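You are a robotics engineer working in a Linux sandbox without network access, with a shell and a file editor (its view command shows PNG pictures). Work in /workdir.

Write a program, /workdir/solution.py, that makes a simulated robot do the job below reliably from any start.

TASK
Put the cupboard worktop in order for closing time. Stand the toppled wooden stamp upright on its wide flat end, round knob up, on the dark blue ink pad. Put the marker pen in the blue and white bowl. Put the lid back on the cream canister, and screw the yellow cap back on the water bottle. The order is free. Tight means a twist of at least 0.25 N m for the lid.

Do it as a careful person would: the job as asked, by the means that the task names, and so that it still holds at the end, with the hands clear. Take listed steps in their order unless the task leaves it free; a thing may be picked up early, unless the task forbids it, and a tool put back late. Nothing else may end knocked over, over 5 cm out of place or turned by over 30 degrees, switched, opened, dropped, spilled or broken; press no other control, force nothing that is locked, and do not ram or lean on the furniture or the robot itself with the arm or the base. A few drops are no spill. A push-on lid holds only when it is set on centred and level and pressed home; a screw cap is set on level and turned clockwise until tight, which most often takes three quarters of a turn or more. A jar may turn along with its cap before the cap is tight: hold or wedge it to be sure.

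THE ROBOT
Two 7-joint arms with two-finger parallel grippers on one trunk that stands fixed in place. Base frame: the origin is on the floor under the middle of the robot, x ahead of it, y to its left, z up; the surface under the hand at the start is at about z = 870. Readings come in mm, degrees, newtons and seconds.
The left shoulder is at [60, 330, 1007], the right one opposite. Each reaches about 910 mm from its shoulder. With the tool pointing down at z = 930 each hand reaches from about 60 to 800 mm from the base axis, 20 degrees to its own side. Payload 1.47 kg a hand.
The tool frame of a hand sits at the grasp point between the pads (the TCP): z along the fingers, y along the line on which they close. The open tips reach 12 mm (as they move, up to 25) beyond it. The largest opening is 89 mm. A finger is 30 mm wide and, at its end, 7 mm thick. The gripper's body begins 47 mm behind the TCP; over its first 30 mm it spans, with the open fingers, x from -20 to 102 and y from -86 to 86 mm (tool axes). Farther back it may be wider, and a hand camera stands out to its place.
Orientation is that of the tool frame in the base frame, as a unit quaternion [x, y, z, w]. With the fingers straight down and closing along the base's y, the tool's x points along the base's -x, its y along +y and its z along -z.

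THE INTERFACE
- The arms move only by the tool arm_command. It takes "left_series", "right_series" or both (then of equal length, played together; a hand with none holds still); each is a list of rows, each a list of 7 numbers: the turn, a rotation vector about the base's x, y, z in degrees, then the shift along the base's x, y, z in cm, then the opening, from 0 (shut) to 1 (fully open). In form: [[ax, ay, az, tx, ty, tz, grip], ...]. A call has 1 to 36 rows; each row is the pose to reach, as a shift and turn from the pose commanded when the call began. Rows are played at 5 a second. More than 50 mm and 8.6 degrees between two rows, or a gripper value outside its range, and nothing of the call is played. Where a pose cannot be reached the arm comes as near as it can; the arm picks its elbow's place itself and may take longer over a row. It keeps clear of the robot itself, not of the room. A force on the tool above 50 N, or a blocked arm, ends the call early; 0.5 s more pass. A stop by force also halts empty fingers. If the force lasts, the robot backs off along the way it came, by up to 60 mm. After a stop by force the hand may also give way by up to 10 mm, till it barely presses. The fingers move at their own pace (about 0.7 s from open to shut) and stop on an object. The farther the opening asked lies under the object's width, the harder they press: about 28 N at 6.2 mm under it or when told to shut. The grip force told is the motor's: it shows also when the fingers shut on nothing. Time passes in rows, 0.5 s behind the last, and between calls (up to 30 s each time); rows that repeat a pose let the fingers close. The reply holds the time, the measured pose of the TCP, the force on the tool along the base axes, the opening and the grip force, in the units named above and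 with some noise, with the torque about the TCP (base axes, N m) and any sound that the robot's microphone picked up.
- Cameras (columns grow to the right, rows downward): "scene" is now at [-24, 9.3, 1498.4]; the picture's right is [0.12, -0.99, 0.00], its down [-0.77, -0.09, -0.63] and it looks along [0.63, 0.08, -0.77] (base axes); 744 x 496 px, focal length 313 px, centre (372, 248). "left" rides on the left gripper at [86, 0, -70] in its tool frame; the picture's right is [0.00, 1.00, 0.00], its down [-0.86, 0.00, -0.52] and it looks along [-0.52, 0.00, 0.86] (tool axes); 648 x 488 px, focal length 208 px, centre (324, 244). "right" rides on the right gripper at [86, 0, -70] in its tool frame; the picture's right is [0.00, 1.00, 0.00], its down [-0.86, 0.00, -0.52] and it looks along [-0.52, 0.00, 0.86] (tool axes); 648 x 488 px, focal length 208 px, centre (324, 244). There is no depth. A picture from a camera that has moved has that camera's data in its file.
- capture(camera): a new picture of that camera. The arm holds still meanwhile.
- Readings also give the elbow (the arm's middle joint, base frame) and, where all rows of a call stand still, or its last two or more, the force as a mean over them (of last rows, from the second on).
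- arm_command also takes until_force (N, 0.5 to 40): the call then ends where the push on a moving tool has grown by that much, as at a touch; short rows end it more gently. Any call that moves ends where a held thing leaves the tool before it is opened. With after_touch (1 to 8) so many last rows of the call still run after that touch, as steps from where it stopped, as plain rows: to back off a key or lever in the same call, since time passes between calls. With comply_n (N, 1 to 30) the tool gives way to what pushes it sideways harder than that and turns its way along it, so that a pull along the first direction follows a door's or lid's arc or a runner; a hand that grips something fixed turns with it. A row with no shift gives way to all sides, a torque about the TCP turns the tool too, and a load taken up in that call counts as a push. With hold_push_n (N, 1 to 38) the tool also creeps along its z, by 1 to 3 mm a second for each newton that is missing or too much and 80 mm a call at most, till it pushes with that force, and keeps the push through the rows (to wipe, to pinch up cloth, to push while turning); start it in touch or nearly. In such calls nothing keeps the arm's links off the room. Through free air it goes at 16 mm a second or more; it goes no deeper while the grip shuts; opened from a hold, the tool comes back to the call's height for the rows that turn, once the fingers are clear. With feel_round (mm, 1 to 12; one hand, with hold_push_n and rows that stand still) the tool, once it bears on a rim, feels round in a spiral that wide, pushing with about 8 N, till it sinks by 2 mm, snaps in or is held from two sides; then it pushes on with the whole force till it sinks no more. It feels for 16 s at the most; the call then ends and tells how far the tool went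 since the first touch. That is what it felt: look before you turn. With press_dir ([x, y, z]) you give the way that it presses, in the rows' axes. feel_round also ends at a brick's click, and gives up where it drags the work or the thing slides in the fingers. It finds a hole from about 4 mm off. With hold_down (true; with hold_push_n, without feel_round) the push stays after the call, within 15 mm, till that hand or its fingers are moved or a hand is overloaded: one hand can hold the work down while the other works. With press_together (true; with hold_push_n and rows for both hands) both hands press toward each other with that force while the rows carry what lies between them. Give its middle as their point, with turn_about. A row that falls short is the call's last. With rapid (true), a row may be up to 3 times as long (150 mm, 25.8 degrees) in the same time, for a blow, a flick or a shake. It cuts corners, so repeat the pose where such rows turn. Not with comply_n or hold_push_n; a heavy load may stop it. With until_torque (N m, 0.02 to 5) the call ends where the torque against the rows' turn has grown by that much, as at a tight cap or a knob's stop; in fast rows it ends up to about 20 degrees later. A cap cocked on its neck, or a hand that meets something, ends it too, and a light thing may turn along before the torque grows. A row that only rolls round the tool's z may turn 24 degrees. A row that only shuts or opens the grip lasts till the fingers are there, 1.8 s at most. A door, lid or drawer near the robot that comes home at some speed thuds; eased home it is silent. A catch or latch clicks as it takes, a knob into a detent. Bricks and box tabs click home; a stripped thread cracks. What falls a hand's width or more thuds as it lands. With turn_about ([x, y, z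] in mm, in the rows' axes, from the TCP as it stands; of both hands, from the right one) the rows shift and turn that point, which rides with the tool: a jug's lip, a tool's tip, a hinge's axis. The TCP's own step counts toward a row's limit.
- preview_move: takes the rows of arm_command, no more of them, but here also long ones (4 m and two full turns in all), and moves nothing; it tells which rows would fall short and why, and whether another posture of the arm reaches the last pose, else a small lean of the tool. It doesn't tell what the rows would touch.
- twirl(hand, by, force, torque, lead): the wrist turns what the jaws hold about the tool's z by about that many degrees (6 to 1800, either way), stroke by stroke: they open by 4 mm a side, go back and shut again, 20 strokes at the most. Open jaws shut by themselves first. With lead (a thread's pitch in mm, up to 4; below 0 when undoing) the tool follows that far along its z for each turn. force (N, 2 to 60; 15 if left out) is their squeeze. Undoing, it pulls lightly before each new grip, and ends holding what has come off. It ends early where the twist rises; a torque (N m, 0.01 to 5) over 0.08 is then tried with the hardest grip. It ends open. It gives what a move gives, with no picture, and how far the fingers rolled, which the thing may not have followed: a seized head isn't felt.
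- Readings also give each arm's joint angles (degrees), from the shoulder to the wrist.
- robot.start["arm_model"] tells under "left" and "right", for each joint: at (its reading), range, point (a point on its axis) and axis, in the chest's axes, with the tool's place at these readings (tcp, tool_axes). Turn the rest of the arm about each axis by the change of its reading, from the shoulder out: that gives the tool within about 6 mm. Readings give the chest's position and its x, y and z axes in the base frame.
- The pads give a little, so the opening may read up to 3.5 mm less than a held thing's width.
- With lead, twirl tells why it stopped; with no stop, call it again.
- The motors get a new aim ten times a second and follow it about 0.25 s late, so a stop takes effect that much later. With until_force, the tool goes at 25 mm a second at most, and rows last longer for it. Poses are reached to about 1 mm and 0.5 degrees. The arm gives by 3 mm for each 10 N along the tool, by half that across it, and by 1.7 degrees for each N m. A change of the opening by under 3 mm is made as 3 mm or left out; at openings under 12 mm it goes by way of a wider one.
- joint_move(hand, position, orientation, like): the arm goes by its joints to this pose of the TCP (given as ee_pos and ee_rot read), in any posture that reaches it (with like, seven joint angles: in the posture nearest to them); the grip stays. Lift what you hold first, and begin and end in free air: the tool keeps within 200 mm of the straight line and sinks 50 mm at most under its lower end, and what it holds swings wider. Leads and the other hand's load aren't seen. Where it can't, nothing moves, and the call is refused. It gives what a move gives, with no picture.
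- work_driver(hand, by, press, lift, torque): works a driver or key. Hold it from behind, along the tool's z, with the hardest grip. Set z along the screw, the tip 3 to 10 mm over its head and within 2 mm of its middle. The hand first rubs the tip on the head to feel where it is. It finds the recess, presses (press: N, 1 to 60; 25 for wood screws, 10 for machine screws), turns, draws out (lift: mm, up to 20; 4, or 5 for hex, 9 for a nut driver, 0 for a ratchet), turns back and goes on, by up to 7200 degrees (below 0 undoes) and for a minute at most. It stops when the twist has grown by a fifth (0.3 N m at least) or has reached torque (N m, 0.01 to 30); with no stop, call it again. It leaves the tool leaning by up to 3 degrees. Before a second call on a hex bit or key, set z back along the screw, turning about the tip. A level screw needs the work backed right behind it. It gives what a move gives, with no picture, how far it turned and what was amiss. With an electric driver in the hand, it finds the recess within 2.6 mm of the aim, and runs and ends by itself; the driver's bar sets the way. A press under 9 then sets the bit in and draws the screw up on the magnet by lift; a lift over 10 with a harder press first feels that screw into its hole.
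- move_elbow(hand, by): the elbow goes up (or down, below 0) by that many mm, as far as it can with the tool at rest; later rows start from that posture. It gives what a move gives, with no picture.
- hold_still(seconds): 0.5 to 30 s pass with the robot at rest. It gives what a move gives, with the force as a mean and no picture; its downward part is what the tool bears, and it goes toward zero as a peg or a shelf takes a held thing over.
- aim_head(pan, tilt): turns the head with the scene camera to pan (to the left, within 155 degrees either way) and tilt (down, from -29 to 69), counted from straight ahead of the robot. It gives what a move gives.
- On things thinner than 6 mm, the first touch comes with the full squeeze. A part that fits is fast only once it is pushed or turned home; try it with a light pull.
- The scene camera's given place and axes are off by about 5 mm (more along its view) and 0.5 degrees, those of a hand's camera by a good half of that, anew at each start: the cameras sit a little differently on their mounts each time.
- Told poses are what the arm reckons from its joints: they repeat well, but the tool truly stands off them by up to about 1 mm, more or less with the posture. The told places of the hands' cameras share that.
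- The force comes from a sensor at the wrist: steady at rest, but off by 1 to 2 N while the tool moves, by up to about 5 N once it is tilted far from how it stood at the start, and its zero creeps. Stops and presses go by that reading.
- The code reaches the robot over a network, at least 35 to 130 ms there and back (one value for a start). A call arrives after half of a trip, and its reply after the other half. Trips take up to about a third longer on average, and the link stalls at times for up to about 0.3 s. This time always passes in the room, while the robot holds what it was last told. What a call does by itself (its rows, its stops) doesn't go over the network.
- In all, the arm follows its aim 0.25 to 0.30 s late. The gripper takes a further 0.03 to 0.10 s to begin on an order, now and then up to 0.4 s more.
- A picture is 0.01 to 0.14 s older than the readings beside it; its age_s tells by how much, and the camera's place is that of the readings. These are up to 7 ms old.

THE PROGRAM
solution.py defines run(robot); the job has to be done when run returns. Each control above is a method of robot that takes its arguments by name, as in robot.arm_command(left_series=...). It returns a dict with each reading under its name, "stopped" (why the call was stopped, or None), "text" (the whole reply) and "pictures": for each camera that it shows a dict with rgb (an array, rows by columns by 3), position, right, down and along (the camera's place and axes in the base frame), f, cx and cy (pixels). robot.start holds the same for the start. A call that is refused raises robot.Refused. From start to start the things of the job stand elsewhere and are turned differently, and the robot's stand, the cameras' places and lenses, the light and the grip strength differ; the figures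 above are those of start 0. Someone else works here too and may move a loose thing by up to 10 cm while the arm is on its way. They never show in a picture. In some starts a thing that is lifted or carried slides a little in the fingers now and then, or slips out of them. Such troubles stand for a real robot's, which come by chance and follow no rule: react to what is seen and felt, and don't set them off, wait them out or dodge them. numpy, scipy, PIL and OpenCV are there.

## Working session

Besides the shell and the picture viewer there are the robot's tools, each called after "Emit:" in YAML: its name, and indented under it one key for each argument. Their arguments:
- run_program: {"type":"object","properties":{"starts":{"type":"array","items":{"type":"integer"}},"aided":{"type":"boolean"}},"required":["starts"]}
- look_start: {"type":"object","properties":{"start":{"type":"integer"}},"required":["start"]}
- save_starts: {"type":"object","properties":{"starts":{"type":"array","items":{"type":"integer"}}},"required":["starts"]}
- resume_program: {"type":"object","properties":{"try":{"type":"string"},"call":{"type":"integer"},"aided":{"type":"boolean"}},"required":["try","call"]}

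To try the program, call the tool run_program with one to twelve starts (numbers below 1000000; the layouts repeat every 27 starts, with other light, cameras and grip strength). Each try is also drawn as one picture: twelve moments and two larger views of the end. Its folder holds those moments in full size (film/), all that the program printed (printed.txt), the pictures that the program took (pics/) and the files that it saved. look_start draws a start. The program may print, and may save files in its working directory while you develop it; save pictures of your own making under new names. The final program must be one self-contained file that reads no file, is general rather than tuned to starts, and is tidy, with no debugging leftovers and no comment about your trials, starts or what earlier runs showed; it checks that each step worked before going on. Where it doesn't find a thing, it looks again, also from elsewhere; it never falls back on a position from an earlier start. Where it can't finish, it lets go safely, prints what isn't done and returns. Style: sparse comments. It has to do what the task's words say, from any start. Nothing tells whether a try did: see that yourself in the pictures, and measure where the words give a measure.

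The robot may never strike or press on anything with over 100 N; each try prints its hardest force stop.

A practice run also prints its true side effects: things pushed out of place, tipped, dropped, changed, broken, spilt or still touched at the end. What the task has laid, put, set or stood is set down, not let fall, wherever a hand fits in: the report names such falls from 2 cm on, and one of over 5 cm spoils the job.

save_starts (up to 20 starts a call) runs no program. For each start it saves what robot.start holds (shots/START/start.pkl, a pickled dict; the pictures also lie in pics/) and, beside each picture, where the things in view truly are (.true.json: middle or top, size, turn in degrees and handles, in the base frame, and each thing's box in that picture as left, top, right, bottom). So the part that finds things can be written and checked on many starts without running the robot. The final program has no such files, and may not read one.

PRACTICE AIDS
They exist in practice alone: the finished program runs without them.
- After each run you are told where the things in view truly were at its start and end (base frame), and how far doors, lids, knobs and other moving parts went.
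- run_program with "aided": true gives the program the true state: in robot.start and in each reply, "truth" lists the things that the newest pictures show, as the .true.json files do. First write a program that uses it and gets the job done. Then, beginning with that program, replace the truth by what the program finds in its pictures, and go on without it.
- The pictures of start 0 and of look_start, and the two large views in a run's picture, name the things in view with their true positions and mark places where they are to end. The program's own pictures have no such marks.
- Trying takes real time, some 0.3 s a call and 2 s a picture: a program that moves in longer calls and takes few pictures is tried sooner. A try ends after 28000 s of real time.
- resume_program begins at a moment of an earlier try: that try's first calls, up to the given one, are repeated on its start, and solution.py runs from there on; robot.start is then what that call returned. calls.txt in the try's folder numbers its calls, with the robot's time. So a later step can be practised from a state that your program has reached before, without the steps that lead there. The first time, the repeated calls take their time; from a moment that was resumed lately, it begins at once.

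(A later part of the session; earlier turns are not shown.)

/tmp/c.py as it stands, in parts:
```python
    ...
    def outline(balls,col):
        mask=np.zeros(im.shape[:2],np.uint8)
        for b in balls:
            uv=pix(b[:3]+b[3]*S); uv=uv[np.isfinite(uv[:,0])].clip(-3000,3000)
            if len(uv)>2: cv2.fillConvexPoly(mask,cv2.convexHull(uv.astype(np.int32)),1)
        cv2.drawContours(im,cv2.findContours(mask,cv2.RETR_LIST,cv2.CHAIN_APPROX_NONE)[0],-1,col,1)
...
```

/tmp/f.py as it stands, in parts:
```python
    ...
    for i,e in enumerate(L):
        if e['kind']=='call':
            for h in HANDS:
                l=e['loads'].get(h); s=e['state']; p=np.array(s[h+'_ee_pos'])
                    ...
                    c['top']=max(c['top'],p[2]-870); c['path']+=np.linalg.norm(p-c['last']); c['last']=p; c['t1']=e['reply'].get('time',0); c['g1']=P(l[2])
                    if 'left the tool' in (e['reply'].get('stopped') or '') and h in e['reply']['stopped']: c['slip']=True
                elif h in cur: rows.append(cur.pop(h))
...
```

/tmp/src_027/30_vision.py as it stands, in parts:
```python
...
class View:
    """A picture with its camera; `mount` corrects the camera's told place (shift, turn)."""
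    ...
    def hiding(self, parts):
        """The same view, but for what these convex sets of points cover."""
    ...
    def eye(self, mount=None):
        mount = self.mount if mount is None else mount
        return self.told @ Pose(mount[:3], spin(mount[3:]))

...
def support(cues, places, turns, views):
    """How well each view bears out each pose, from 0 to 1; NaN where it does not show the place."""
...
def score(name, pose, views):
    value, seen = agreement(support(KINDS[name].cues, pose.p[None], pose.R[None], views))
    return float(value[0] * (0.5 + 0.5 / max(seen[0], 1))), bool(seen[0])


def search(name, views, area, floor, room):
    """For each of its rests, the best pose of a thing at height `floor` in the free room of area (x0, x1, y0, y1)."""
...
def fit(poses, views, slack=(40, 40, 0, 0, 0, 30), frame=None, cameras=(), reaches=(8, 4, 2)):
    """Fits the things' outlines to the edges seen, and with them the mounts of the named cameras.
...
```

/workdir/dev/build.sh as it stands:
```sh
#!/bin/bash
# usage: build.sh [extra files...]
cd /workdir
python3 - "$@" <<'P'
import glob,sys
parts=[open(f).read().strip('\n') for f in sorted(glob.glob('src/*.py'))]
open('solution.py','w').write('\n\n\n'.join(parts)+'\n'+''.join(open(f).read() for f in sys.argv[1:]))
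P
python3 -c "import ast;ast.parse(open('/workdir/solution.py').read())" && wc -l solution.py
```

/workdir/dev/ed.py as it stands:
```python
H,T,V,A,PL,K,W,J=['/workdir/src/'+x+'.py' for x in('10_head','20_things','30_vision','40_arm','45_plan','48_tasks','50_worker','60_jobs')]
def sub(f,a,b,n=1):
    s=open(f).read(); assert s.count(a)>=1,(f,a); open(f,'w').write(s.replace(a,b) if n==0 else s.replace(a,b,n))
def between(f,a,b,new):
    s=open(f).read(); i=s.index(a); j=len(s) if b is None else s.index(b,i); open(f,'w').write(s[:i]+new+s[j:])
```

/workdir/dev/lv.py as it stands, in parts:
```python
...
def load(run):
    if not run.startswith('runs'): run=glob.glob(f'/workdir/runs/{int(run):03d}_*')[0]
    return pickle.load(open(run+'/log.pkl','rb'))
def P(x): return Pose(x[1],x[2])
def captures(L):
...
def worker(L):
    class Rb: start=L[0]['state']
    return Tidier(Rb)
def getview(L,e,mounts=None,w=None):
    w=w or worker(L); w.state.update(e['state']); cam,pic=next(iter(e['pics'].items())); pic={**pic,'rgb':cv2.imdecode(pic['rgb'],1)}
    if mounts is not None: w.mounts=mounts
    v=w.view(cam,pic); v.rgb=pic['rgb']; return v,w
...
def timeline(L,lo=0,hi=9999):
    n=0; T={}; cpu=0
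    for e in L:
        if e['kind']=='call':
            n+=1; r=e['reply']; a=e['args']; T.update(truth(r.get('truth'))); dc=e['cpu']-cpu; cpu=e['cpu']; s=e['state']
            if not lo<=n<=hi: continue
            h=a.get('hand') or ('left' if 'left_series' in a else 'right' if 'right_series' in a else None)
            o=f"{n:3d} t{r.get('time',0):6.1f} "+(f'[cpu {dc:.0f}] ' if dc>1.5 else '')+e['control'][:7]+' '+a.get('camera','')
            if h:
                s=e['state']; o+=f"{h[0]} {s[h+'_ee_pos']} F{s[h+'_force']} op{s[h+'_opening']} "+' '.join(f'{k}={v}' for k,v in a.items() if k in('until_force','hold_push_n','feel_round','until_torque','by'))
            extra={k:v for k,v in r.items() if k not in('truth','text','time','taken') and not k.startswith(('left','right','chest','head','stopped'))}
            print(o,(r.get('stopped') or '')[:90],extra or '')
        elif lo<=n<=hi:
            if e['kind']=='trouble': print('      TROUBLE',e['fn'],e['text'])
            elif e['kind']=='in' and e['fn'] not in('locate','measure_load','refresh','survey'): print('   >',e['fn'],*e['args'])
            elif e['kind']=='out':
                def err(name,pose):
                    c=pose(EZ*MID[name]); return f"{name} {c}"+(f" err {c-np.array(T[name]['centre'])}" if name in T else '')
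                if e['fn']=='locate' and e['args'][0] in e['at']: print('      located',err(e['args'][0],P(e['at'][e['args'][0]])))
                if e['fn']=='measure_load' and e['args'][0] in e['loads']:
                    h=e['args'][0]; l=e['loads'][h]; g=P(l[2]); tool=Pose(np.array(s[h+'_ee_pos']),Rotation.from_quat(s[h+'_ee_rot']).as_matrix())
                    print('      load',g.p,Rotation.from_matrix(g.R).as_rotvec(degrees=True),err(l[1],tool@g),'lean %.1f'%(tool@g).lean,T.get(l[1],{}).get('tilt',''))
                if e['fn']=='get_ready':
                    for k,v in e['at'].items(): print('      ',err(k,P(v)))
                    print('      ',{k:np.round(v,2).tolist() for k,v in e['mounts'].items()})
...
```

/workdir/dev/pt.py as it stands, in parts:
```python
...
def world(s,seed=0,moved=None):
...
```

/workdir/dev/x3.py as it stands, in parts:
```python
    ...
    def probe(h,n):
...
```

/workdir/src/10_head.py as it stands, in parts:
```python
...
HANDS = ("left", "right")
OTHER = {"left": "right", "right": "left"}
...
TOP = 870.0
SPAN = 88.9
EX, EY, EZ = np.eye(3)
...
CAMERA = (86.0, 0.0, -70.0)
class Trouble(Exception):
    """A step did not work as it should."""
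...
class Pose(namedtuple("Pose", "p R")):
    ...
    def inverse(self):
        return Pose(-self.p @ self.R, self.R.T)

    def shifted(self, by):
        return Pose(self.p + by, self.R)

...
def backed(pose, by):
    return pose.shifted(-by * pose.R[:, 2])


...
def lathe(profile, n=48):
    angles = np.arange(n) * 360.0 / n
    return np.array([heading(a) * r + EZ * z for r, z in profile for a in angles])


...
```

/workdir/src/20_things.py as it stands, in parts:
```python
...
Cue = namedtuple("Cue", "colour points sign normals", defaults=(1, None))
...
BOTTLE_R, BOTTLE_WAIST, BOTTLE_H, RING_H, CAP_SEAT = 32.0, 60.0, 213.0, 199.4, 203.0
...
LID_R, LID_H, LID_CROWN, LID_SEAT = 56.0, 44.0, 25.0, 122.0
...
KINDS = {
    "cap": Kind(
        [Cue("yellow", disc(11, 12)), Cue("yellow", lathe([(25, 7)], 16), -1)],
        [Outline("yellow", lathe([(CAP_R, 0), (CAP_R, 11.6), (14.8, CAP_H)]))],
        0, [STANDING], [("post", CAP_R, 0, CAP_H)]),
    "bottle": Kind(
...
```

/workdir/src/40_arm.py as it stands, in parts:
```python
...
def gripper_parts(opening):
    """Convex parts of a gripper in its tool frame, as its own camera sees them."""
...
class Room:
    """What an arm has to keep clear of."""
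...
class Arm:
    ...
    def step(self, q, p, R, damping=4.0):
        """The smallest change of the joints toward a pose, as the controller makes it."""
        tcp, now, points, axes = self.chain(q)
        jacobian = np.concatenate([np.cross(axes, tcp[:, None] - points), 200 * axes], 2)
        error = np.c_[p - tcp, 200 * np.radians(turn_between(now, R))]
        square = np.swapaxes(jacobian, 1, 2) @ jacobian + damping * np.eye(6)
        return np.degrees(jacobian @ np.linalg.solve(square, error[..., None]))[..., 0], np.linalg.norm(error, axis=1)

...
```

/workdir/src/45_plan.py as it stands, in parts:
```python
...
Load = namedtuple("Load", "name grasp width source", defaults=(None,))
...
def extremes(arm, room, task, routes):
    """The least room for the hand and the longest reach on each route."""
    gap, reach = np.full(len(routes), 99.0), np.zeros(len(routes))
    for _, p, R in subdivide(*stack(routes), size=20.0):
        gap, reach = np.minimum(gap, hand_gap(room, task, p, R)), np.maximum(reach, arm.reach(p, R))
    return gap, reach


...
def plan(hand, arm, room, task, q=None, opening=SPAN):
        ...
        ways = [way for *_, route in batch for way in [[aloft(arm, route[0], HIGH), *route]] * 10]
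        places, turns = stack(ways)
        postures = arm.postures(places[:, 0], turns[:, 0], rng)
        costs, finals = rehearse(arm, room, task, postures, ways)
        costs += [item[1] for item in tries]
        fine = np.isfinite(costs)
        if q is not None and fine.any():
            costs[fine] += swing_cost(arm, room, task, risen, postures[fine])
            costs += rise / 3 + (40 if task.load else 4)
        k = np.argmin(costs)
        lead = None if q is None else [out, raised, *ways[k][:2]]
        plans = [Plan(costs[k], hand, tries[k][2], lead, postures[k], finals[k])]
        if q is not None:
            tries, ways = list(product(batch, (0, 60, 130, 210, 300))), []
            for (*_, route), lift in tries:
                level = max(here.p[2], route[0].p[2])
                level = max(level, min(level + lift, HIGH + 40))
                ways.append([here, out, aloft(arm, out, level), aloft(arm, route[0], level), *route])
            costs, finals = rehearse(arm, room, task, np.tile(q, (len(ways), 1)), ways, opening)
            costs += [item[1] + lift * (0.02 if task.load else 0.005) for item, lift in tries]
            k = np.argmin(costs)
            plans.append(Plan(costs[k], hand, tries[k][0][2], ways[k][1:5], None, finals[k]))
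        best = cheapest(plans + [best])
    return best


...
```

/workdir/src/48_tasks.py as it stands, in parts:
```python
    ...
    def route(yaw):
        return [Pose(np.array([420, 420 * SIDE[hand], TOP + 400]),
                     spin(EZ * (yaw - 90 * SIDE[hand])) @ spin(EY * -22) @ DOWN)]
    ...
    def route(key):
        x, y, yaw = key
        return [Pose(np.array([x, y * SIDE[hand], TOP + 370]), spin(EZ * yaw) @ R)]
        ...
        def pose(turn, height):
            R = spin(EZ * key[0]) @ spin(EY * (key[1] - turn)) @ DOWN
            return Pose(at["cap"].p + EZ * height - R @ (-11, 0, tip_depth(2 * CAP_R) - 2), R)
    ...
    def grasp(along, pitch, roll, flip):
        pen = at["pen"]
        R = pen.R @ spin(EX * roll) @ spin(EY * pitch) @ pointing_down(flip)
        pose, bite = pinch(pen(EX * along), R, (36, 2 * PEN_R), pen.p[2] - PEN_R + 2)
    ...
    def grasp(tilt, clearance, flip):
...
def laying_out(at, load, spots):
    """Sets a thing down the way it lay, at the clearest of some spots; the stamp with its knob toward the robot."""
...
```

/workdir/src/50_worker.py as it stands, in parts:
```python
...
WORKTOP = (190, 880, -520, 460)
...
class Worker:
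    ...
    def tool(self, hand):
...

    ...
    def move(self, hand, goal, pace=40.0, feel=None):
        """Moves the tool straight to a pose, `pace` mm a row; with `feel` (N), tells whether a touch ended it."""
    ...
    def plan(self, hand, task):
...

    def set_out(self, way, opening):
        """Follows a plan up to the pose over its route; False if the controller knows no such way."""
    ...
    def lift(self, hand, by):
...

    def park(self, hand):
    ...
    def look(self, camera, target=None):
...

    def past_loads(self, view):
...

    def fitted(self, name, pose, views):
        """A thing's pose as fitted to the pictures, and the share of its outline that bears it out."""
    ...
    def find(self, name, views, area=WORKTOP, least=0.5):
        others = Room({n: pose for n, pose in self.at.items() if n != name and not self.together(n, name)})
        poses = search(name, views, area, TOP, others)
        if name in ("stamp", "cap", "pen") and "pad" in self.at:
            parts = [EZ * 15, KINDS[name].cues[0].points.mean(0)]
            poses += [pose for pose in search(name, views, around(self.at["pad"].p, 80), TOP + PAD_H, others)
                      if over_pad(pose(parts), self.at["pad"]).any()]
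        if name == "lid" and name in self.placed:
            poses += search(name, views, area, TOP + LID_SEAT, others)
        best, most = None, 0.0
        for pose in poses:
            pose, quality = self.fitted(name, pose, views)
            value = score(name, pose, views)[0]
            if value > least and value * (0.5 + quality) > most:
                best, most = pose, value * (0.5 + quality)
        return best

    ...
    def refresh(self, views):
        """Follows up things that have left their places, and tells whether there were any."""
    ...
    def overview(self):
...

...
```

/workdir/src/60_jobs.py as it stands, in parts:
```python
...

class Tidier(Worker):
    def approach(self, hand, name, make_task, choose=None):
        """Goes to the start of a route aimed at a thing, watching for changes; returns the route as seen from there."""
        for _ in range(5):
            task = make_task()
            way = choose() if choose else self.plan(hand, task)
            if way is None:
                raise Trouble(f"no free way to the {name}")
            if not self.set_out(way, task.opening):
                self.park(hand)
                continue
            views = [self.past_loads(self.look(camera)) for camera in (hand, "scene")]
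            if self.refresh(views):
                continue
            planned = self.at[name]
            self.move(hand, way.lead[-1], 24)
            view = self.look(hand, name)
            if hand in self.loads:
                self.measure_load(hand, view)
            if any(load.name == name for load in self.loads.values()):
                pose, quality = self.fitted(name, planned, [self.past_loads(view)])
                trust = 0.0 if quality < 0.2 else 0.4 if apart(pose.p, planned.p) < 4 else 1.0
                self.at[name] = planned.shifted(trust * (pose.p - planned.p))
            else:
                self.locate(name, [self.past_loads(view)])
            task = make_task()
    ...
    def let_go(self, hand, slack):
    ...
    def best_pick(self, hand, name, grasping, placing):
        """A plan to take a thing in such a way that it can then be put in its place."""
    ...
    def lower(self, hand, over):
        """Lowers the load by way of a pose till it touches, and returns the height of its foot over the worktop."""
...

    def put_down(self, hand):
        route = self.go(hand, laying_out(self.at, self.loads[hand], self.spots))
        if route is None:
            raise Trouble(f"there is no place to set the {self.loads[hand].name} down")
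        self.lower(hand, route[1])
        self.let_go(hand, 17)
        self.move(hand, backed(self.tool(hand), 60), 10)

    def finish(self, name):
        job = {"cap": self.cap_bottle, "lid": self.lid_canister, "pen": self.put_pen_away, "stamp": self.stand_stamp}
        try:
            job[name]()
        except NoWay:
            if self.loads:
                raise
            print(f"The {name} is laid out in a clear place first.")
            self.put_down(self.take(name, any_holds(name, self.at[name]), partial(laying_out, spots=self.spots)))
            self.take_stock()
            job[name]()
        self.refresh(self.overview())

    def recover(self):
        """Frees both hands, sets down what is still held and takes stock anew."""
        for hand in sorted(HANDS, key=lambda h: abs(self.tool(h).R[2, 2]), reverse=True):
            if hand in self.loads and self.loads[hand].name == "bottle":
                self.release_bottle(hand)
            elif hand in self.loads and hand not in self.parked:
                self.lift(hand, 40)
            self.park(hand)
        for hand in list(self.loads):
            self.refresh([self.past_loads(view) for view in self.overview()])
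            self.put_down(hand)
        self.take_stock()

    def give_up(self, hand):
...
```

```bash
cd /workdir && cat >> /tmp/f.py <<'E'
print()
for r in rows:
    if r['run']>'026' and r['top']>{'cap':300,'lid':250,'pen':275,'stamp':170}[r['name']]: print(r['run'],r['name'],'top %.0f path %.0f t %.0f'%(r['top'],r['path'],r['t1']-r['t0']),r.get('J'),r.get('rec'))
E
python3 - <<'E'
s=open('/tmp/f.py').read()
s=s.replace("                    if 'left the tool'","                    if e['control']=='joint_move' and e['args']['hand']==h: c['J']=True\n                    if 'left the tool'")
s=s.replace("        if e['kind']=='call':\n","        if e['kind']=='in' and e['fn']=='recover':\n            for c in cur.values(): c['rec']='recover'\n        if e['kind']=='call':\n")
open('/tmp/f.py','w').write(s)
E
python3 /tmp/f.py | sed -n '/^$/,$p'
```

```text
026_start15 stamp top 286 path 711 t 15 None None
026_start17 stamp top 286 path 720 t 16 None None
026_start19 cap top 371 path 1595 t 38 None recover
026_start19 stamp top 206 path 597 t 14 None None
026_start20 stamp top 289 path 555 t 17 None None
026_start5 stamp top 371 path 1153 t 21 None recover
028_start101 pen top 369 path 2046 t 37 None recover
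028_start101 stamp top 290 path 555 t 16 None None
028_start107 pen top 370 path 1880 t 37 None recover
028_start110 lid top 360 path 748 t 16 None None
031_start110 cap top 369 path 1054 t 36 None recover
032_start42 stamp top 371 path 1218 t 17 None recover
032_start44 stamp top 244 path 620 t 15 None None
032_start48 stamp top 376 path 760 t 17 None None
032_start50 pen top 331 path 867 t -266 None None
032_start53 stamp top 244 path 356 t 16 None None
033_start56 lid top 360 path 761 t 16 None None
033_start57 pen top 340 path 772 t -222 None None
033_start58 cap top 343 path 590 t -81 None None
033_start59 stamp top 376 path 770 t 17 None None
033_start60 pen top 342 path 814 t -221 None None
033_start60 stamp top 172 path 211 t 4 None recover
033_start61 cap top 342 path 639 t -82 None None
034_start66 cap top 370 path 926 t -68 None None
034_start69 stamp top 286 path 709 t 14 None None
034_start71 stamp top 287 path 717 t 16 None None
```

```bash
cd /workdir && cat > /tmp/g.py <<'E'
import sys,json; sys.path.insert(0,'/workdir/dev')
from lv import *
s,r=pickle.load(open('/workdir/runs/036_start201/probe.pkl','rb'))
d='/workdir/runs/035_start201/pics/'
def V(n):
    p=json.load(open(d+n+'.json')); p['rgb']=cv2.imread(d+n+'.png')[...,::-1]; cam=n[4:]
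    v=View(cam,p,np.zeros(6)); v.rgb=p['rgb']
    if cam!='scene':
        R=v.told.R@np.array([[0,1,0],[-.86,0,-.52],[-.52,0,.86]]); tool=Pose(v.told.p-R@CAMERA,R)
        v=v.hiding([tool(x) for x in gripper_parts(SPAN)]); v.rgb=p['rgb']
    return v
for names in (['042_scene','043_left','044_right','047_left','054_right'],['091_scene','092_left','093_right','096_left','102_right'],['074_scene','076_left'],['076_left'],['009_scene','010_left','011_right','015_left','021_right'],['029_left']):
    views=[V(n) for n in names]
    p=search('cap',views,WORKTOP,TOP,Room({}))[0]; ps,q=fit({'cap':p},views)
    print(names[0],p.p,ps['cap'].p,q,score('cap',ps['cap'],views),support(KINDS['cap'].cues,ps['cap'].p[None],np.eye(3)[None],views).T)
    print('   ',[np.round(support([c],ps['cap'].p[None],np.eye(3)[None],views).T*100) for c in KINDS['cap'].cues])
E
python3 /tmp/g.py
```

```text
042_scene [362.  463.5 870. ] [363. 467. 870.] {'cap': np.float64(0.22807017543859648)} (0.6118261146957577, True) [[0.3 0.4 0.3 nan nan]]
    [array([[ 93., 100.,  82.,  nan,  nan]]), array([[36., 42., 39., nan, nan]])]
091_scene [346. 456. 870.] [345.8 464.6 870. ] {'cap': np.float64(0.23076923076923078)} (0.5648797693416214, True) [[0.4 0.3 0.3 0.2 0.3]]
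    [array([[ 93., 100.,  77., 100.,  82.]]), array([[38., 31., 40., 23., 36.]])]
074_scene [ 467.5 -102.5  870. ] [ 468.5 -104.1  870. ] {'cap': np.float64(0.4117647058823529)} (0.6952574065326375, True) [[0.5 nan]]
    [array([[76., nan]]), array([[64., nan]])]
076_left [363.5 465.  870. ] [362.9 470.6 870. ] {'cap': np.float64(0.3170731707317073)} (0.5586546949314966, True) [[0.3]]
    [array([[100.]]), array([[31.]])]
009_scene [403.5  77.5 870. ] [400.4  76.8 870. ] {'cap': np.float64(0.6521739130434783)} (0.91352906618933, True) [[0.6 0.8 0.  1.  1. ]]
    [array([[100., 100.,   5., 100., 100.]]), array([[ 63.,  80.,  91., 100., 100.]])]
029_left [399.5  73.  870. ] [400.1  74.9 870. ] {'cap': np.float64(0.975609756097561)} (0.9994395193967129, True) [[1.]]
    [array([[100.]]), array([[100.]])]
```

```bash
cd /workdir && cat > /tmp/h.py <<'E'
import sys; sys.path.insert(0,'/workdir/dev')
from lv import *
old=KINDS['cap']; new=old._replace(cues=old.cues+[Cue("yellow", lathe([(38, 4)], 16), -1)])
res=[]
for run in sorted(glob.glob('runs/03[234]_start*'))[::2]:
    L=load(run); w=worker(L); views=[]
    for n,e,nxt in captures(L):
        if 'cap' not in nxt['at'] or nxt['at']['cap'][1][2]>900: continue
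        if any(l[1]=='cap' for l in e['loads'].values()): break
        v,w=getview(L,e,nxt['mounts'],w); pose=P(nxt['at']['cap']); out=[]
        for k in (old,new):
            KINDS['cap']=k; out+=score('cap',pose,[v])
        res.append((out[0],out[2],out[1],out[3],np.linalg.norm(v.told.p-pose.p)))
        if n<=17: views.append(v)
    # best false candidate with the real cap shut out
    room=Room({'cap':pose,'bottle':P(nxt['at']['bottle'])} if 'bottle' in nxt['at'] else {'cap':pose}); o=[]
    cap=[P(x['at']['cap']) for _,_,x in captures(L) if 'cap' in x['at']][0]
    views=[v.hiding([cap(lathe([(22,0),(22,20)],12))]) for v in views]
    for k in (old,new):
        KINDS['cap']=k; f=search('cap',views,WORKTOP,TOP,Room({}))
        if f: p,q=fit({'cap':f[0]},views); o.append((p['cap'].p[:2].round(),round(score('cap',p['cap'],views)[0],2),round(q['cap'],2)))
    print(run[5:],*o)
res=np.array(res); print(len(res),'lost sight',np.sum((res[:,2]>0)&(res[:,3]==0)),'close lost',np.sum((res[:,2]>0)&(res[:,3]==0)&(res[:,4]<250)))
ok=res[:,3]>0; print(np.percentile((res[ok,0]-res[ok,1])*100,[50,90,99,100]))
E
python3 /tmp/h.py
```

```text
032_start40 (array([363., 368.]), 0.59, np.float64(0.2)) (array([725., 179.]), 0.56, np.float64(0.22))
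032_start42 (array([315., 464.]), 0.6, np.float64(0.14)) (array([710., 196.]), 0.47, np.float64(0.22))
032_start44 (array([314., 420.]), 0.57, np.float64(0.28)) (array([668.,  53.]), 0.49, np.float64(0.16))
032_start46 (array([555., 426.]), 0.55, np.float64(0.38)) (array([718., 141.]), 0.55, np.float64(0.18))
032_start48 (array([315., 470.]), 0.5, np.float64(0.28)) (array([635., 196.]), 0.37, np.float64(0.13))
032_start50 (array([315., 470.]), 0.56, np.float64(0.28)) (array([719., 196.]), 0.51, np.float64(0.24))
033_start51 (array([361., 416.]), 0.55, np.float64(0.22)) (array([822., 141.]), 0.49, np.float64(0.18))
033_start54 (array([557., 425.]), 0.56, np.float64(0.22)) (array([578., 149.]), 0.4, np.float64(0.12))
033_start56 (array([263., 368.]), 0.52, np.float64(0.37)) (array([572.,  77.]), 0.44, np.float64(0.12))
033_start58 (array([606., 428.]), 0.55, np.float64(0.35)) (array([503., 345.]), 0.5, np.float64(0.18))
033_start60 (array([314., 417.]), 0.54, np.float64(0.22)) (array([749., 137.]), 0.54, np.float64(0.12))
033_start62 (array([364., 417.]), 0.56, np.float64(0.29)) (array([668., 143.]), 0.41, np.float64(0.09))
034_start64 (array([665.,  83.]), 0.48, np.float64(0.14)) (array([666.,  79.]), 0.48, np.float64(0.13))
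034_start66 (array([363., 470.]), 0.51, np.float64(0.38)) (array([720., 281.]), 0.41, np.float64(0.13))
034_start68 (array([314., 417.]), 0.54, np.float64(0.3)) (array([666., 246.]), 0.52, np.float64(0.21))
034_start70 (array([311., 416.]), 0.56, np.float64(0.21)) (array([671., 151.]), 0.4, np.float64(0.19))
034_start72 (array([313., 417.]), 0.54, np.float64(0.28)) (array([668., 180.]), 0.51, np.float64(0.16))
034_start74 (array([363., 470.]), 0.54, np.float64(0.26)) (array([676., 194.]), 0.52, np.float64(0.2))
223 lost sight 2 close lost 0
[ 0.   0.1  8.1 10.1]
```

```bash
cd /workdir && cat > dev/ht.py <<'E'
"""carry heights as planned offline"""
from pt import *
what=sys.argv[1]
for s in [int(a) for a in sys.argv[2:]]:
    w=world(s)
    if what!='lid': w.at['lid']=w.at['canister'].shifted(EZ*LID_SEAT)
    w.at['cap']=w.at['bottle'].shifted(EZ*CAP_SEAT)
    if what=='stamp': del w.at['pen']
    gs,pl={'lid':([taking_lid],lidding),'pen':([taking_pen],dropping_off_pen),'stamp':([taking_knob,taking_foot],standing_stamp)}[what]
    pick,g=min([(w.best_pick(h,what,g,pl),g) for h in HANDS for g in gs],key=lambda x:x[0].cost if x[0] else 1e9)
    task=g(w.at); h=pick.hand; grasp=task.route(pick.key)[-1]
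    load=Load(what,grasp.inverse()@w.at[what],task.width,w.at[what]); arm=w.arms[h]; q=pick.final[None].copy()
    for _ in range(5): q+=arm.step(q,grasp.p[None]+EZ*35,grasp.R[None])[0]
    room=w.room(h,[what]); t=pl(w.at,load); p=plan(h,arm,room,t,q[0],load.width)
    gap=extremes(arm,room,t,[p.lead[1:3]])[0][0]
    print(f"{s}:{h[0]}{g.__name__[7:8]} {max(x.p[2] for x in p.lead)-TOP:.0f}{'J' if p.posture is not None else ''} g{gap:.0f}",end=' | ',flush=True)
E
cat > dev/ht.sh <<'E'
#!/bin/bash
export OMP_NUM_THREADS=1 OPENBLAS_NUM_THREADS=1; cd /workdir
(python3 dev/ht.py $1 $(seq 0 13) > /tmp/a.txt 2>&1 &  python3 dev/ht.py $1 $(seq 14 26) > /tmp/b.txt 2>&1; wait); cat /tmp/a.txt /tmp/b.txt; echo
E
chmod +x dev/ht.sh; dev/ht.sh stamp;  dev/ht.sh pen
```

```text
0:lf 77 g37 | 1:rf 80 g47 | 2:lf 77 g50 | 3:rf 80 g53 | 4:rf 77 g22 | 5:rf 77 g42 | 6:lk 171 g69 | 7:rf 137 g44 | 8:lf 77 g48 | 9:lk 176 g78 | 10:rf 77 g14 | 11:lf 141 g62 | 12:rf 137 g57 | 13:rf 80 g50 | 14:rf 288 g44 | 15:rk 241 g30 | 16:lf 77 g43 | 17:rf 287 g36 | 18:rf 137 g38 | 19:lf 137 g37 | 20:rf 288 g53 | 21:lk 111 g59 | 22:rk 138 g35 | 23:rf 207 g22 | 24:rf 80 g47 | 25:rf 80 g53 | 26:rf 213 g47 | 
0:rp 132 g21 | 1:rp 192 g48 | 2:rp 132 g21 | 3:rp 275 g25 | 4:rp 262 g67 | 5:rp 262 g30 | 6:lp 342 g83 | 7:rp 132 g40 | 8:rp 132 g25 | 9:rp 155 g21 | 10:rp 181 g30 | 11:rp 192 g50 | 12:lp 145 g29 | 13:rp 262 g58 | 14:lp 145 g29 | 15:rp 262 g75 | 16:rp 132 g25 | 17:rp 132 g21 | 18:rp 262 g37 | 19:rp 132 g39 | 20:rp 285 g88 | 21:rp 132 g21 | 22:rp 262 g57 | 23:rp 259 g39 | 24:rp 251 g59 | 25:rp 192 g48 | 26:rp 149 g35 | 
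```

```bash
cd /workdir && cat > /tmp/i.py <<'E'
import sys; sys.path.insert(0,'/workdir/dev')
from lv import *
res={}
for run in sorted(glob.glob('runs/03[234]_start*'))[int(sys.argv[1])::2]:
    L=load(run); w=worker(L); C=captures(L)[:5]; e0=[e for e in L if e['kind']=='out' and e['fn']=='get_ready'][0]
    views=[getview(L,e,e0['mounts'],w)[0] for n,e,nxt in C]; at={k:P(v) for k,v in e0['at'].items()}
    for name in at:
        w.at=dict(at); p,q=w.fitted(name,at[name],views); v=score(name,p,views)[0]
        pts=np.vstack([o.points for o in KINDS[name].outlines]+[c.points for c in KINDS[name].cues if c.sign>0])
        hid=[x.hiding([p(pts)]) for x in views]; f=w.find(name,hid,least=0.3); fv=fq=0
        if f: f,fq=w.fitted(name,f,hid); fv=score(name,f,hid)[0]
        res.setdefault(name,[]).append((v,q,fv,fq))
pickle.dump(res,open(f'/tmp/r{sys.argv[1]}.pkl','wb'))
E
export OMP_NUM_THREADS=1 OPENBLAS_NUM_THREADS=1; python3 /tmp/i.py 0 & python3 /tmp/i.py 1; wait; python3 - <<'E'
import pickle,numpy as np
a,b=[pickle.load(open(f'/tmp/r{i}.pkl','rb')) for i in (0,1)]
np.set_printoptions(precision=2,suppress=True)
for k in a:
    r=np.array(a[k]+b[k]); t=r[:,0]*(.5+r[:,1]); f=r[:,2]*(.5+r[:,3])*(r[:,2]>0.5)
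    print(k.ljust(9),len(r),'true v',np.sort(r[:,0])[:3],'q',np.sort(r[:,1])[:3],'prod',np.sort(t)[:3],'| false v',np.sort(r[:,2])[-3:],'prod',np.sort(f)[-3:],(f>0).sum())
E
```

```text
canister  36 true v [0.81 0.81 0.82] q [0.52 0.57 0.59] prod [0.85 0.86 0.89] | false v [0.43 0.43 0.43] prod [0. 0. 0.] 0
bowl      36 true v [0.68 0.73 0.75] q [0.44 0.46 0.49] prod [0.77 0.78 0.78] | false v [0.  0.  0.4] prod [0. 0. 0.] 0
lid       36 true v [0.92 0.93 0.93] q [0.69 0.71 0.71] prod [1.13 1.14 1.15] | false v [0.48 0.49 0.51] prod [0.   0.   0.31] 1
pad       36 true v [0.77 0.86 0.87] q [0.56 0.56 0.59] prod [0.84 0.91 0.94] | false v [0.45 0.47 0.47] prod [0. 0. 0.] 0
roll      36 true v [0.62 0.64 0.64] q [0.43 0.43 0.45] prod [0.58 0.61 0.63] | false v [0.3  0.32 0.33] prod [0. 0. 0.] 0
spray     36 true v [0.63 0.64 0.67] q [0.2  0.24 0.28] prod [0.44 0.52 0.57] | false v [0.   0.   0.26] prod [0. 0. 0.] 0
cap       36 true v [0.82 0.89 0.92] q [0.58 0.63 0.69] prod [0.88 1.01 1.1 ] | false v [0.57 0.58 0.59] prod [0.49 0.5  0.51] 35
bottle    36 true v [0.57 0.59 0.63] q [0.33 0.34 0.35] prod [0.5  0.52 0.57] | false v [0. 0. 0.] prod [0. 0. 0.] 0
stamp     36 true v [0.77 0.83 0.83] q [0.35 0.36 0.36] prod [0.65 0.71 0.72] | false v [0.36 0.37 0.39] prod [0. 0. 0.] 0
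pen       36 true v [0.55 0.59 0.62] q [0.6  0.63 0.67] prod [0.61 0.73 0.75] | false v [0.32 0.34 0.34] prod [0. 0. 0.] 0
```

```bash
cd /workdir && python3 - <<'E'
import sys; sys.path.insert(0,'/workdir/dev')
from ed import *
sub(T,'''Cue("yellow", lathe([(25, 7)], 16), -1)],''','''*(Cue("yellow", lathe([(r, 7)], 16), -1) for r in (25, 38))],''')
sub(W,'''        best, most = None, 0.0
''','''        # The cloth's corners and the print on labels are yellow too, but lack the cap's outline.
        best, most = None, 0.52 if name == "cap" else 0.0
''')
sub(PL,"(0, 60, 130, 210, 300))), []","(0, 50, 100, 160, 225, 300))), []")
sub(PL,"lift * (0.02 if task.load else 0.005)","lift * (0.07 if task.load else 0.005)")
sub(PL,"(40 if task.load else 4)","(55 if task.load else 4)")
E
dev/build.sh; dev/ht.sh stamp;  dev/ht.sh pen
```

```text
1820 solution.py
0:lf 77 g37 | 1:rf 80 g47 | 2:lf 77 g50 | 3:rf 80 g53 | 4:rf 77 g22 | 5:rf 77 g42 | 6:lk 111 g20 | 7:rf 77 g16 | 8:lf 77 g48 | 9:lk 116 g30 | 10:rf 77 g14 | 11:lf 81 g23 | 12:rf 77 g15 | 13:rf 80 g50 | 14:rf 178 g31 | 15:rk 211 g20 | 16:lf 77 g43 | 17:rf 302 g46 | 18:rf 77 g36 | 19:lf 127 g27 | 20:rf 178 g51 | 21:lk 111 g59 | 22:rk 138 g35 | 23:rf 127 g33 | 24:rf 80 g47 | 25:rf 80 g53 | 26:rf 153 g20 | 
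0:rp 132 g21 | 1:rp 132 g21 | 2:rp 132 g21 | 3:rp 245 g24 | 4:rp 132 g21 | 5:rp 292 g59 | 6:lp 292 g33 | 7:rp 132 g40 | 8:rp 132 g25 | 9:rp 155 g21 | 10:rp 121 g23 | 11:rp 132 g21 | 12:lp 145 g29 | 13:rp 182 g25 | 14:lp 145 g29 | 15:rp 182 g18 | 16:rp 132 g25 | 17:rp 132 g21 | 18:rp 232 g20 | 19:rp 132 g39 | 20:rp 205 g8 | 21:rp 132 g21 | 22:rp 132 g21 | 23:rp 289 g68 | 24:rp 136 g29 | 25:rp 132 g21 | 26:rp 149 g35 | 
```

```bash
cd /workdir && python3 - <<'E'
import sys; sys.path.insert(0,'/workdir/dev')
from ed import *
sub(PL,"lift * (0.07 if task.load else 0.005)","lift * (0.045 if task.load else 0.005)")
sub(PL,"(55 if task.load else 4)","(48 if task.load else 4)")
sub(J,'''class Tidier(Worker):
''','''class Tidier(Worker):
    def arrive(self, way, opening):
        """Follows a plan to its end; False if it has to be made anew, as when a look on the way shows a change."""
        if not self.set_out(way, opening):
            self.park(way.hand)
            return False
        if self.refresh([self.past_loads(self.look(camera)) for camera in (way.hand, "scene")]):
            return False
        self.move(way.hand, way.lead[-1], 24)
        return True

''')
between(J,'''            if not self.set_out(way, task.opening):
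                self.park(hand)''','''            view = self.look(hand, name)
            if hand in self.loads:''','''            if not self.arrive(way, task.opening):
                continue
            planned, view = self.at[name], self.look(hand, name)
@@''')
sub(J,'''@@            view = self.look(hand, name)
''','')
between(J,'''    def put_down(self, hand):''','''    def finish(''','''    def put_down(self, hand):
        for _ in range(4):
            task = laying_out(self.at, self.loads[hand], self.spots)
            way = self.plan(hand, task)
            if way is None:
                self.park(hand)
            elif self.arrive(way, task.opening):
                break
        else:
            raise Trouble(f"there is no place to set the {self.loads[hand].name} down")
        self.lower(hand, task.route(way.key)[1])
        self.let_go(hand, 17)
        self.move(hand, backed(self.tool(hand), 60), 10)

''')
sub(J,'''                self.lift(hand, 40)
            self.park(hand)
        for hand in list(self.loads):
            self.refresh([self.past_loads(view) for view in self.overview()])
            self.put_down(hand)
''','''                self.lift(hand, 40)
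            # A load stays low unless the other arm needs the room.
            if hand not in self.loads or OTHER[hand] not in self.parked:
                self.park(hand)
        for hand in list(self.loads):
            self.put_down(hand)
''')
E
sed -n 1,45p src/60_jobs.py; dev/build.sh; python3 dev/unused.py; dev/ht.sh stamp;  dev/ht.sh pen; python3 /tmp/g.py; for r in 032_start42 028_start101 028_start107 026_start5; do cat runs/$r/printed.txt; done
```

```text
# ---------------------------------------------------------------- the jobs

class Tidier(Worker):
    def arrive(self, way, opening):
        """Follows a plan to its end; False if it has to be made anew, as when a look on the way shows a change."""
        if not self.set_out(way, opening):
            self.park(way.hand)
            return False
        if self.refresh([self.past_loads(self.look(camera)) for camera in (way.hand, "scene")]):
            return False
        self.move(way.hand, way.lead[-1], 24)
        return True

    def approach(self, hand, name, make_task, choose=None):
        """Goes to the start of a route aimed at a thing, watching for changes; returns the route as seen from there."""
        for _ in range(5):
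            task = make_task()
            way = choose() if choose else self.plan(hand, task)
            if way is None:
                raise Trouble(f"no free way to the {name}")
            if not self.arrive(way, task.opening):
                continue
            planned, view = self.at[name], self.look(hand, name)
            if hand in self.loads:
                self.measure_load(hand, view)
            if any(load.name == name for load in self.loads.values()):
                pose, quality = self.fitted(name, planned, [self.past_loads(view)])
                trust = 0.0 if quality < 0.2 else 0.4 if apart(pose.p, planned.p) < 4 else 1.0
                self.at[name] = planned.shifted(trust * (pose.p - planned.p))
            else:
                self.locate(name, [self.past_loads(view)])
            task = make_task()
            route = task.route(way.key)
            gap, reach = extremes(self.arms[hand], self.room(hand), task, [route])
            if gap[0] > 0 and reach[0] < 647 and not differs(name, planned, self.at[name], 12):
                return route
        raise Trouble(f"the hand could not be set over the {name}")

    def confirm(self, hand, name, tolerance):
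        """Makes sure that a thing has not moved while the hand came down to it."""
        expected = self.at[name]
        self.locate(name, [self.past_loads(self.look(hand, name))], 0.24)
        if apart(expected.p, self.at[name].p) > tolerance:
            raise Trouble(f"the {name} has moved")

1831 solution.py
local support row
local support row
def __call__
def __matmul__
def __init__
def __init__
def __init__
def __init__
name row 342
name row 352
long []
['print(f"The {name} is laid out in a clear place first.")', 'print(f"Trouble: {trouble}.")', 'print(f"Not done: the {name} is not {wanted}.")']
0:lf 77 g37 | 1:rf 80 g47 | 2:lf 77 g50 | 3:rf 80 g53 | 4:rf 77 g22 | 5:rf 77 g42 | 6:lk 111 g20 | 7:rf 127 g38 | 8:lf 77 g48 | 9:lk 166 g69 | 10:rf 77 g14 | 11:lf 131 g53 | 12:rf 77 g15 | 13:rf 80 g50 | 14:rf 238 g32 | 15:rk 271 g35 | 16:lf 77 g43 | 17:rf 302 g46 | 18:rf 127 g36 | 19:lf 127 g27 | 20:rf 238 g48 | 21:lk 111 g59 | 22:rk 138 g35 | 23:rf 127 g33 | 24:rf 80 g47 | 25:rf 80 g53 | 26:rf 183 g36 | 
0:rp 132 g21 | 1:rp 132 g21 | 2:rp 132 g21 | 3:rp 245 g24 | 4:rp 132 g21 | 5:rp 292 g59 | 6:lp 292 g33 | 7:rp 132 g40 | 8:rp 132 g25 | 9:rp 155 g21 | 10:rp 121 g23 | 11:rp 132 g21 | 12:lp 145 g29 | 13:rp 182 g25 | 14:lp 145 g29 | 15:rp 232 g57 | 16:rp 132 g25 | 17:rp 132 g21 | 18:rp 232 g20 | 19:rp 132 g39 | 20:rp 255 g58 | 21:rp 132 g21 | 22:rp 132 g21 | 23:rp 289 g68 | 24:rp 136 g29 | 25:rp 132 g21 | 26:rp 149 g35 | 
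042_scene [716.5 270.5 870. ] [729.5 267.6 870. ] {'cap': np.float64(0.2222222222222222)} (0.3524416887468623, True) [[0.  0.  0.4 nan nan]]
    [array([[ 1.,  0., 54., nan, nan]]), array([[96., 95., 80., nan, nan]]), array([[100.,  92.,  96.,  nan,  nan]])]
091_scene [718.  273.5 870. ] [723.4 264.3 870. ] {'cap': np.float64(0.14516129032258066)} (0.4230189606505938, True) [[0.  0.  0.5 0.1 nan]]
    [array([[ 0.,  0., 66., 16., nan]]), array([[96., 86., 80., 89., nan]]), array([[ 99.,  89.,  93., 100.,  nan]])]
074_scene [ 468.5 -103.   870. ] [ 468. -105.  870.] {'cap': np.float64(0.5294117647058824)} (0.5122922889405963, True) [[0.3 nan]]
    [array([[74., nan]]), array([[63., nan]]), array([[56., nan]])]
076_left [391.5 366.5 870. ] [385.7 360.1 870. ] {'cap': np.float64(0.16129032258064516)} (0.3411085285037203, True) [[0.1]]
    [array([[15.]]), array([[87.]]), array([[86.]])]
009_scene [403.5  77.5 870. ] [400.4  76.8 870. ] {'cap': np.float64(0.6521739130434783)} (0.9131261531808167, True) [[0.6 0.8 0.  1.  1. ]]
    [array([[100., 100.,   5., 100., 100.]]), array([[ 63.,  80.,  91., 100., 100.]]), array([[100., 100.,  94., 100., 100.]])]
029_left [399.5  73.  870. ] [400.1  74.9 870. ] {'cap': np.float64(0.975609756097561)} (0.9994395193967129, True) [[1.]]
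    [array([[100.]]), array([[100.]]), array([[100.]])]
Trouble: the pad is not where it was.
Trouble: the stamp slipped out of the fingers.
Trouble: the stamp is not where it was.
Trouble: the stamp is not where it was.
Trouble: the stamp is not where it was.
The stamp is laid out in a clear place first.
Trouble: neither hand can bring the stamp to its place.
Not done: the stamp is not standing on the pad.
Trouble: the bowl is not where it was.
Trouble: the fingers did not get round the pen.
Trouble: the bowl is not where it was.
The stamp is laid out in a clear place first.
Trouble: the stamp is not where it was.
The stamp is laid out in a clear place first.
Trouble: no free way to the stamp.
The stamp is laid out in a clear place first.
Trouble: no free way to the stamp.
The stamp is laid out in a clear place first.
Trouble: the stamp is not where it was.
The stamp is laid out in a clear place first.
Trouble: the stamp is not where it was.
Not done: the stamp is not standing on the pad.
cap the twist at the wrist rose to the torque asked for 259.0
lid 120.8 ['snap']
Trouble: the pen slipped out of the fingers.
pen 74
Trouble: the stamp slipped out of the fingers.
Trouble: no free way to the pad.
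stamp [ 0.2 -1.1 13. ]
```

```bash
cd /workdir && cat > dev/fake.py <<'E'

_bring = Tidier.bring
_seen = set()
def _fake(self, hand, placing, target):
    route = _bring(self, hand, placing, target)
    if target not in _seen:
        _seen.add(target)
        raise Trouble("FAKE over the " + target)
    return route
Tidier.bring = _fake
E
dev/build.sh dev/log.py dev/fake.py
```

```text
1885 solution.py
```

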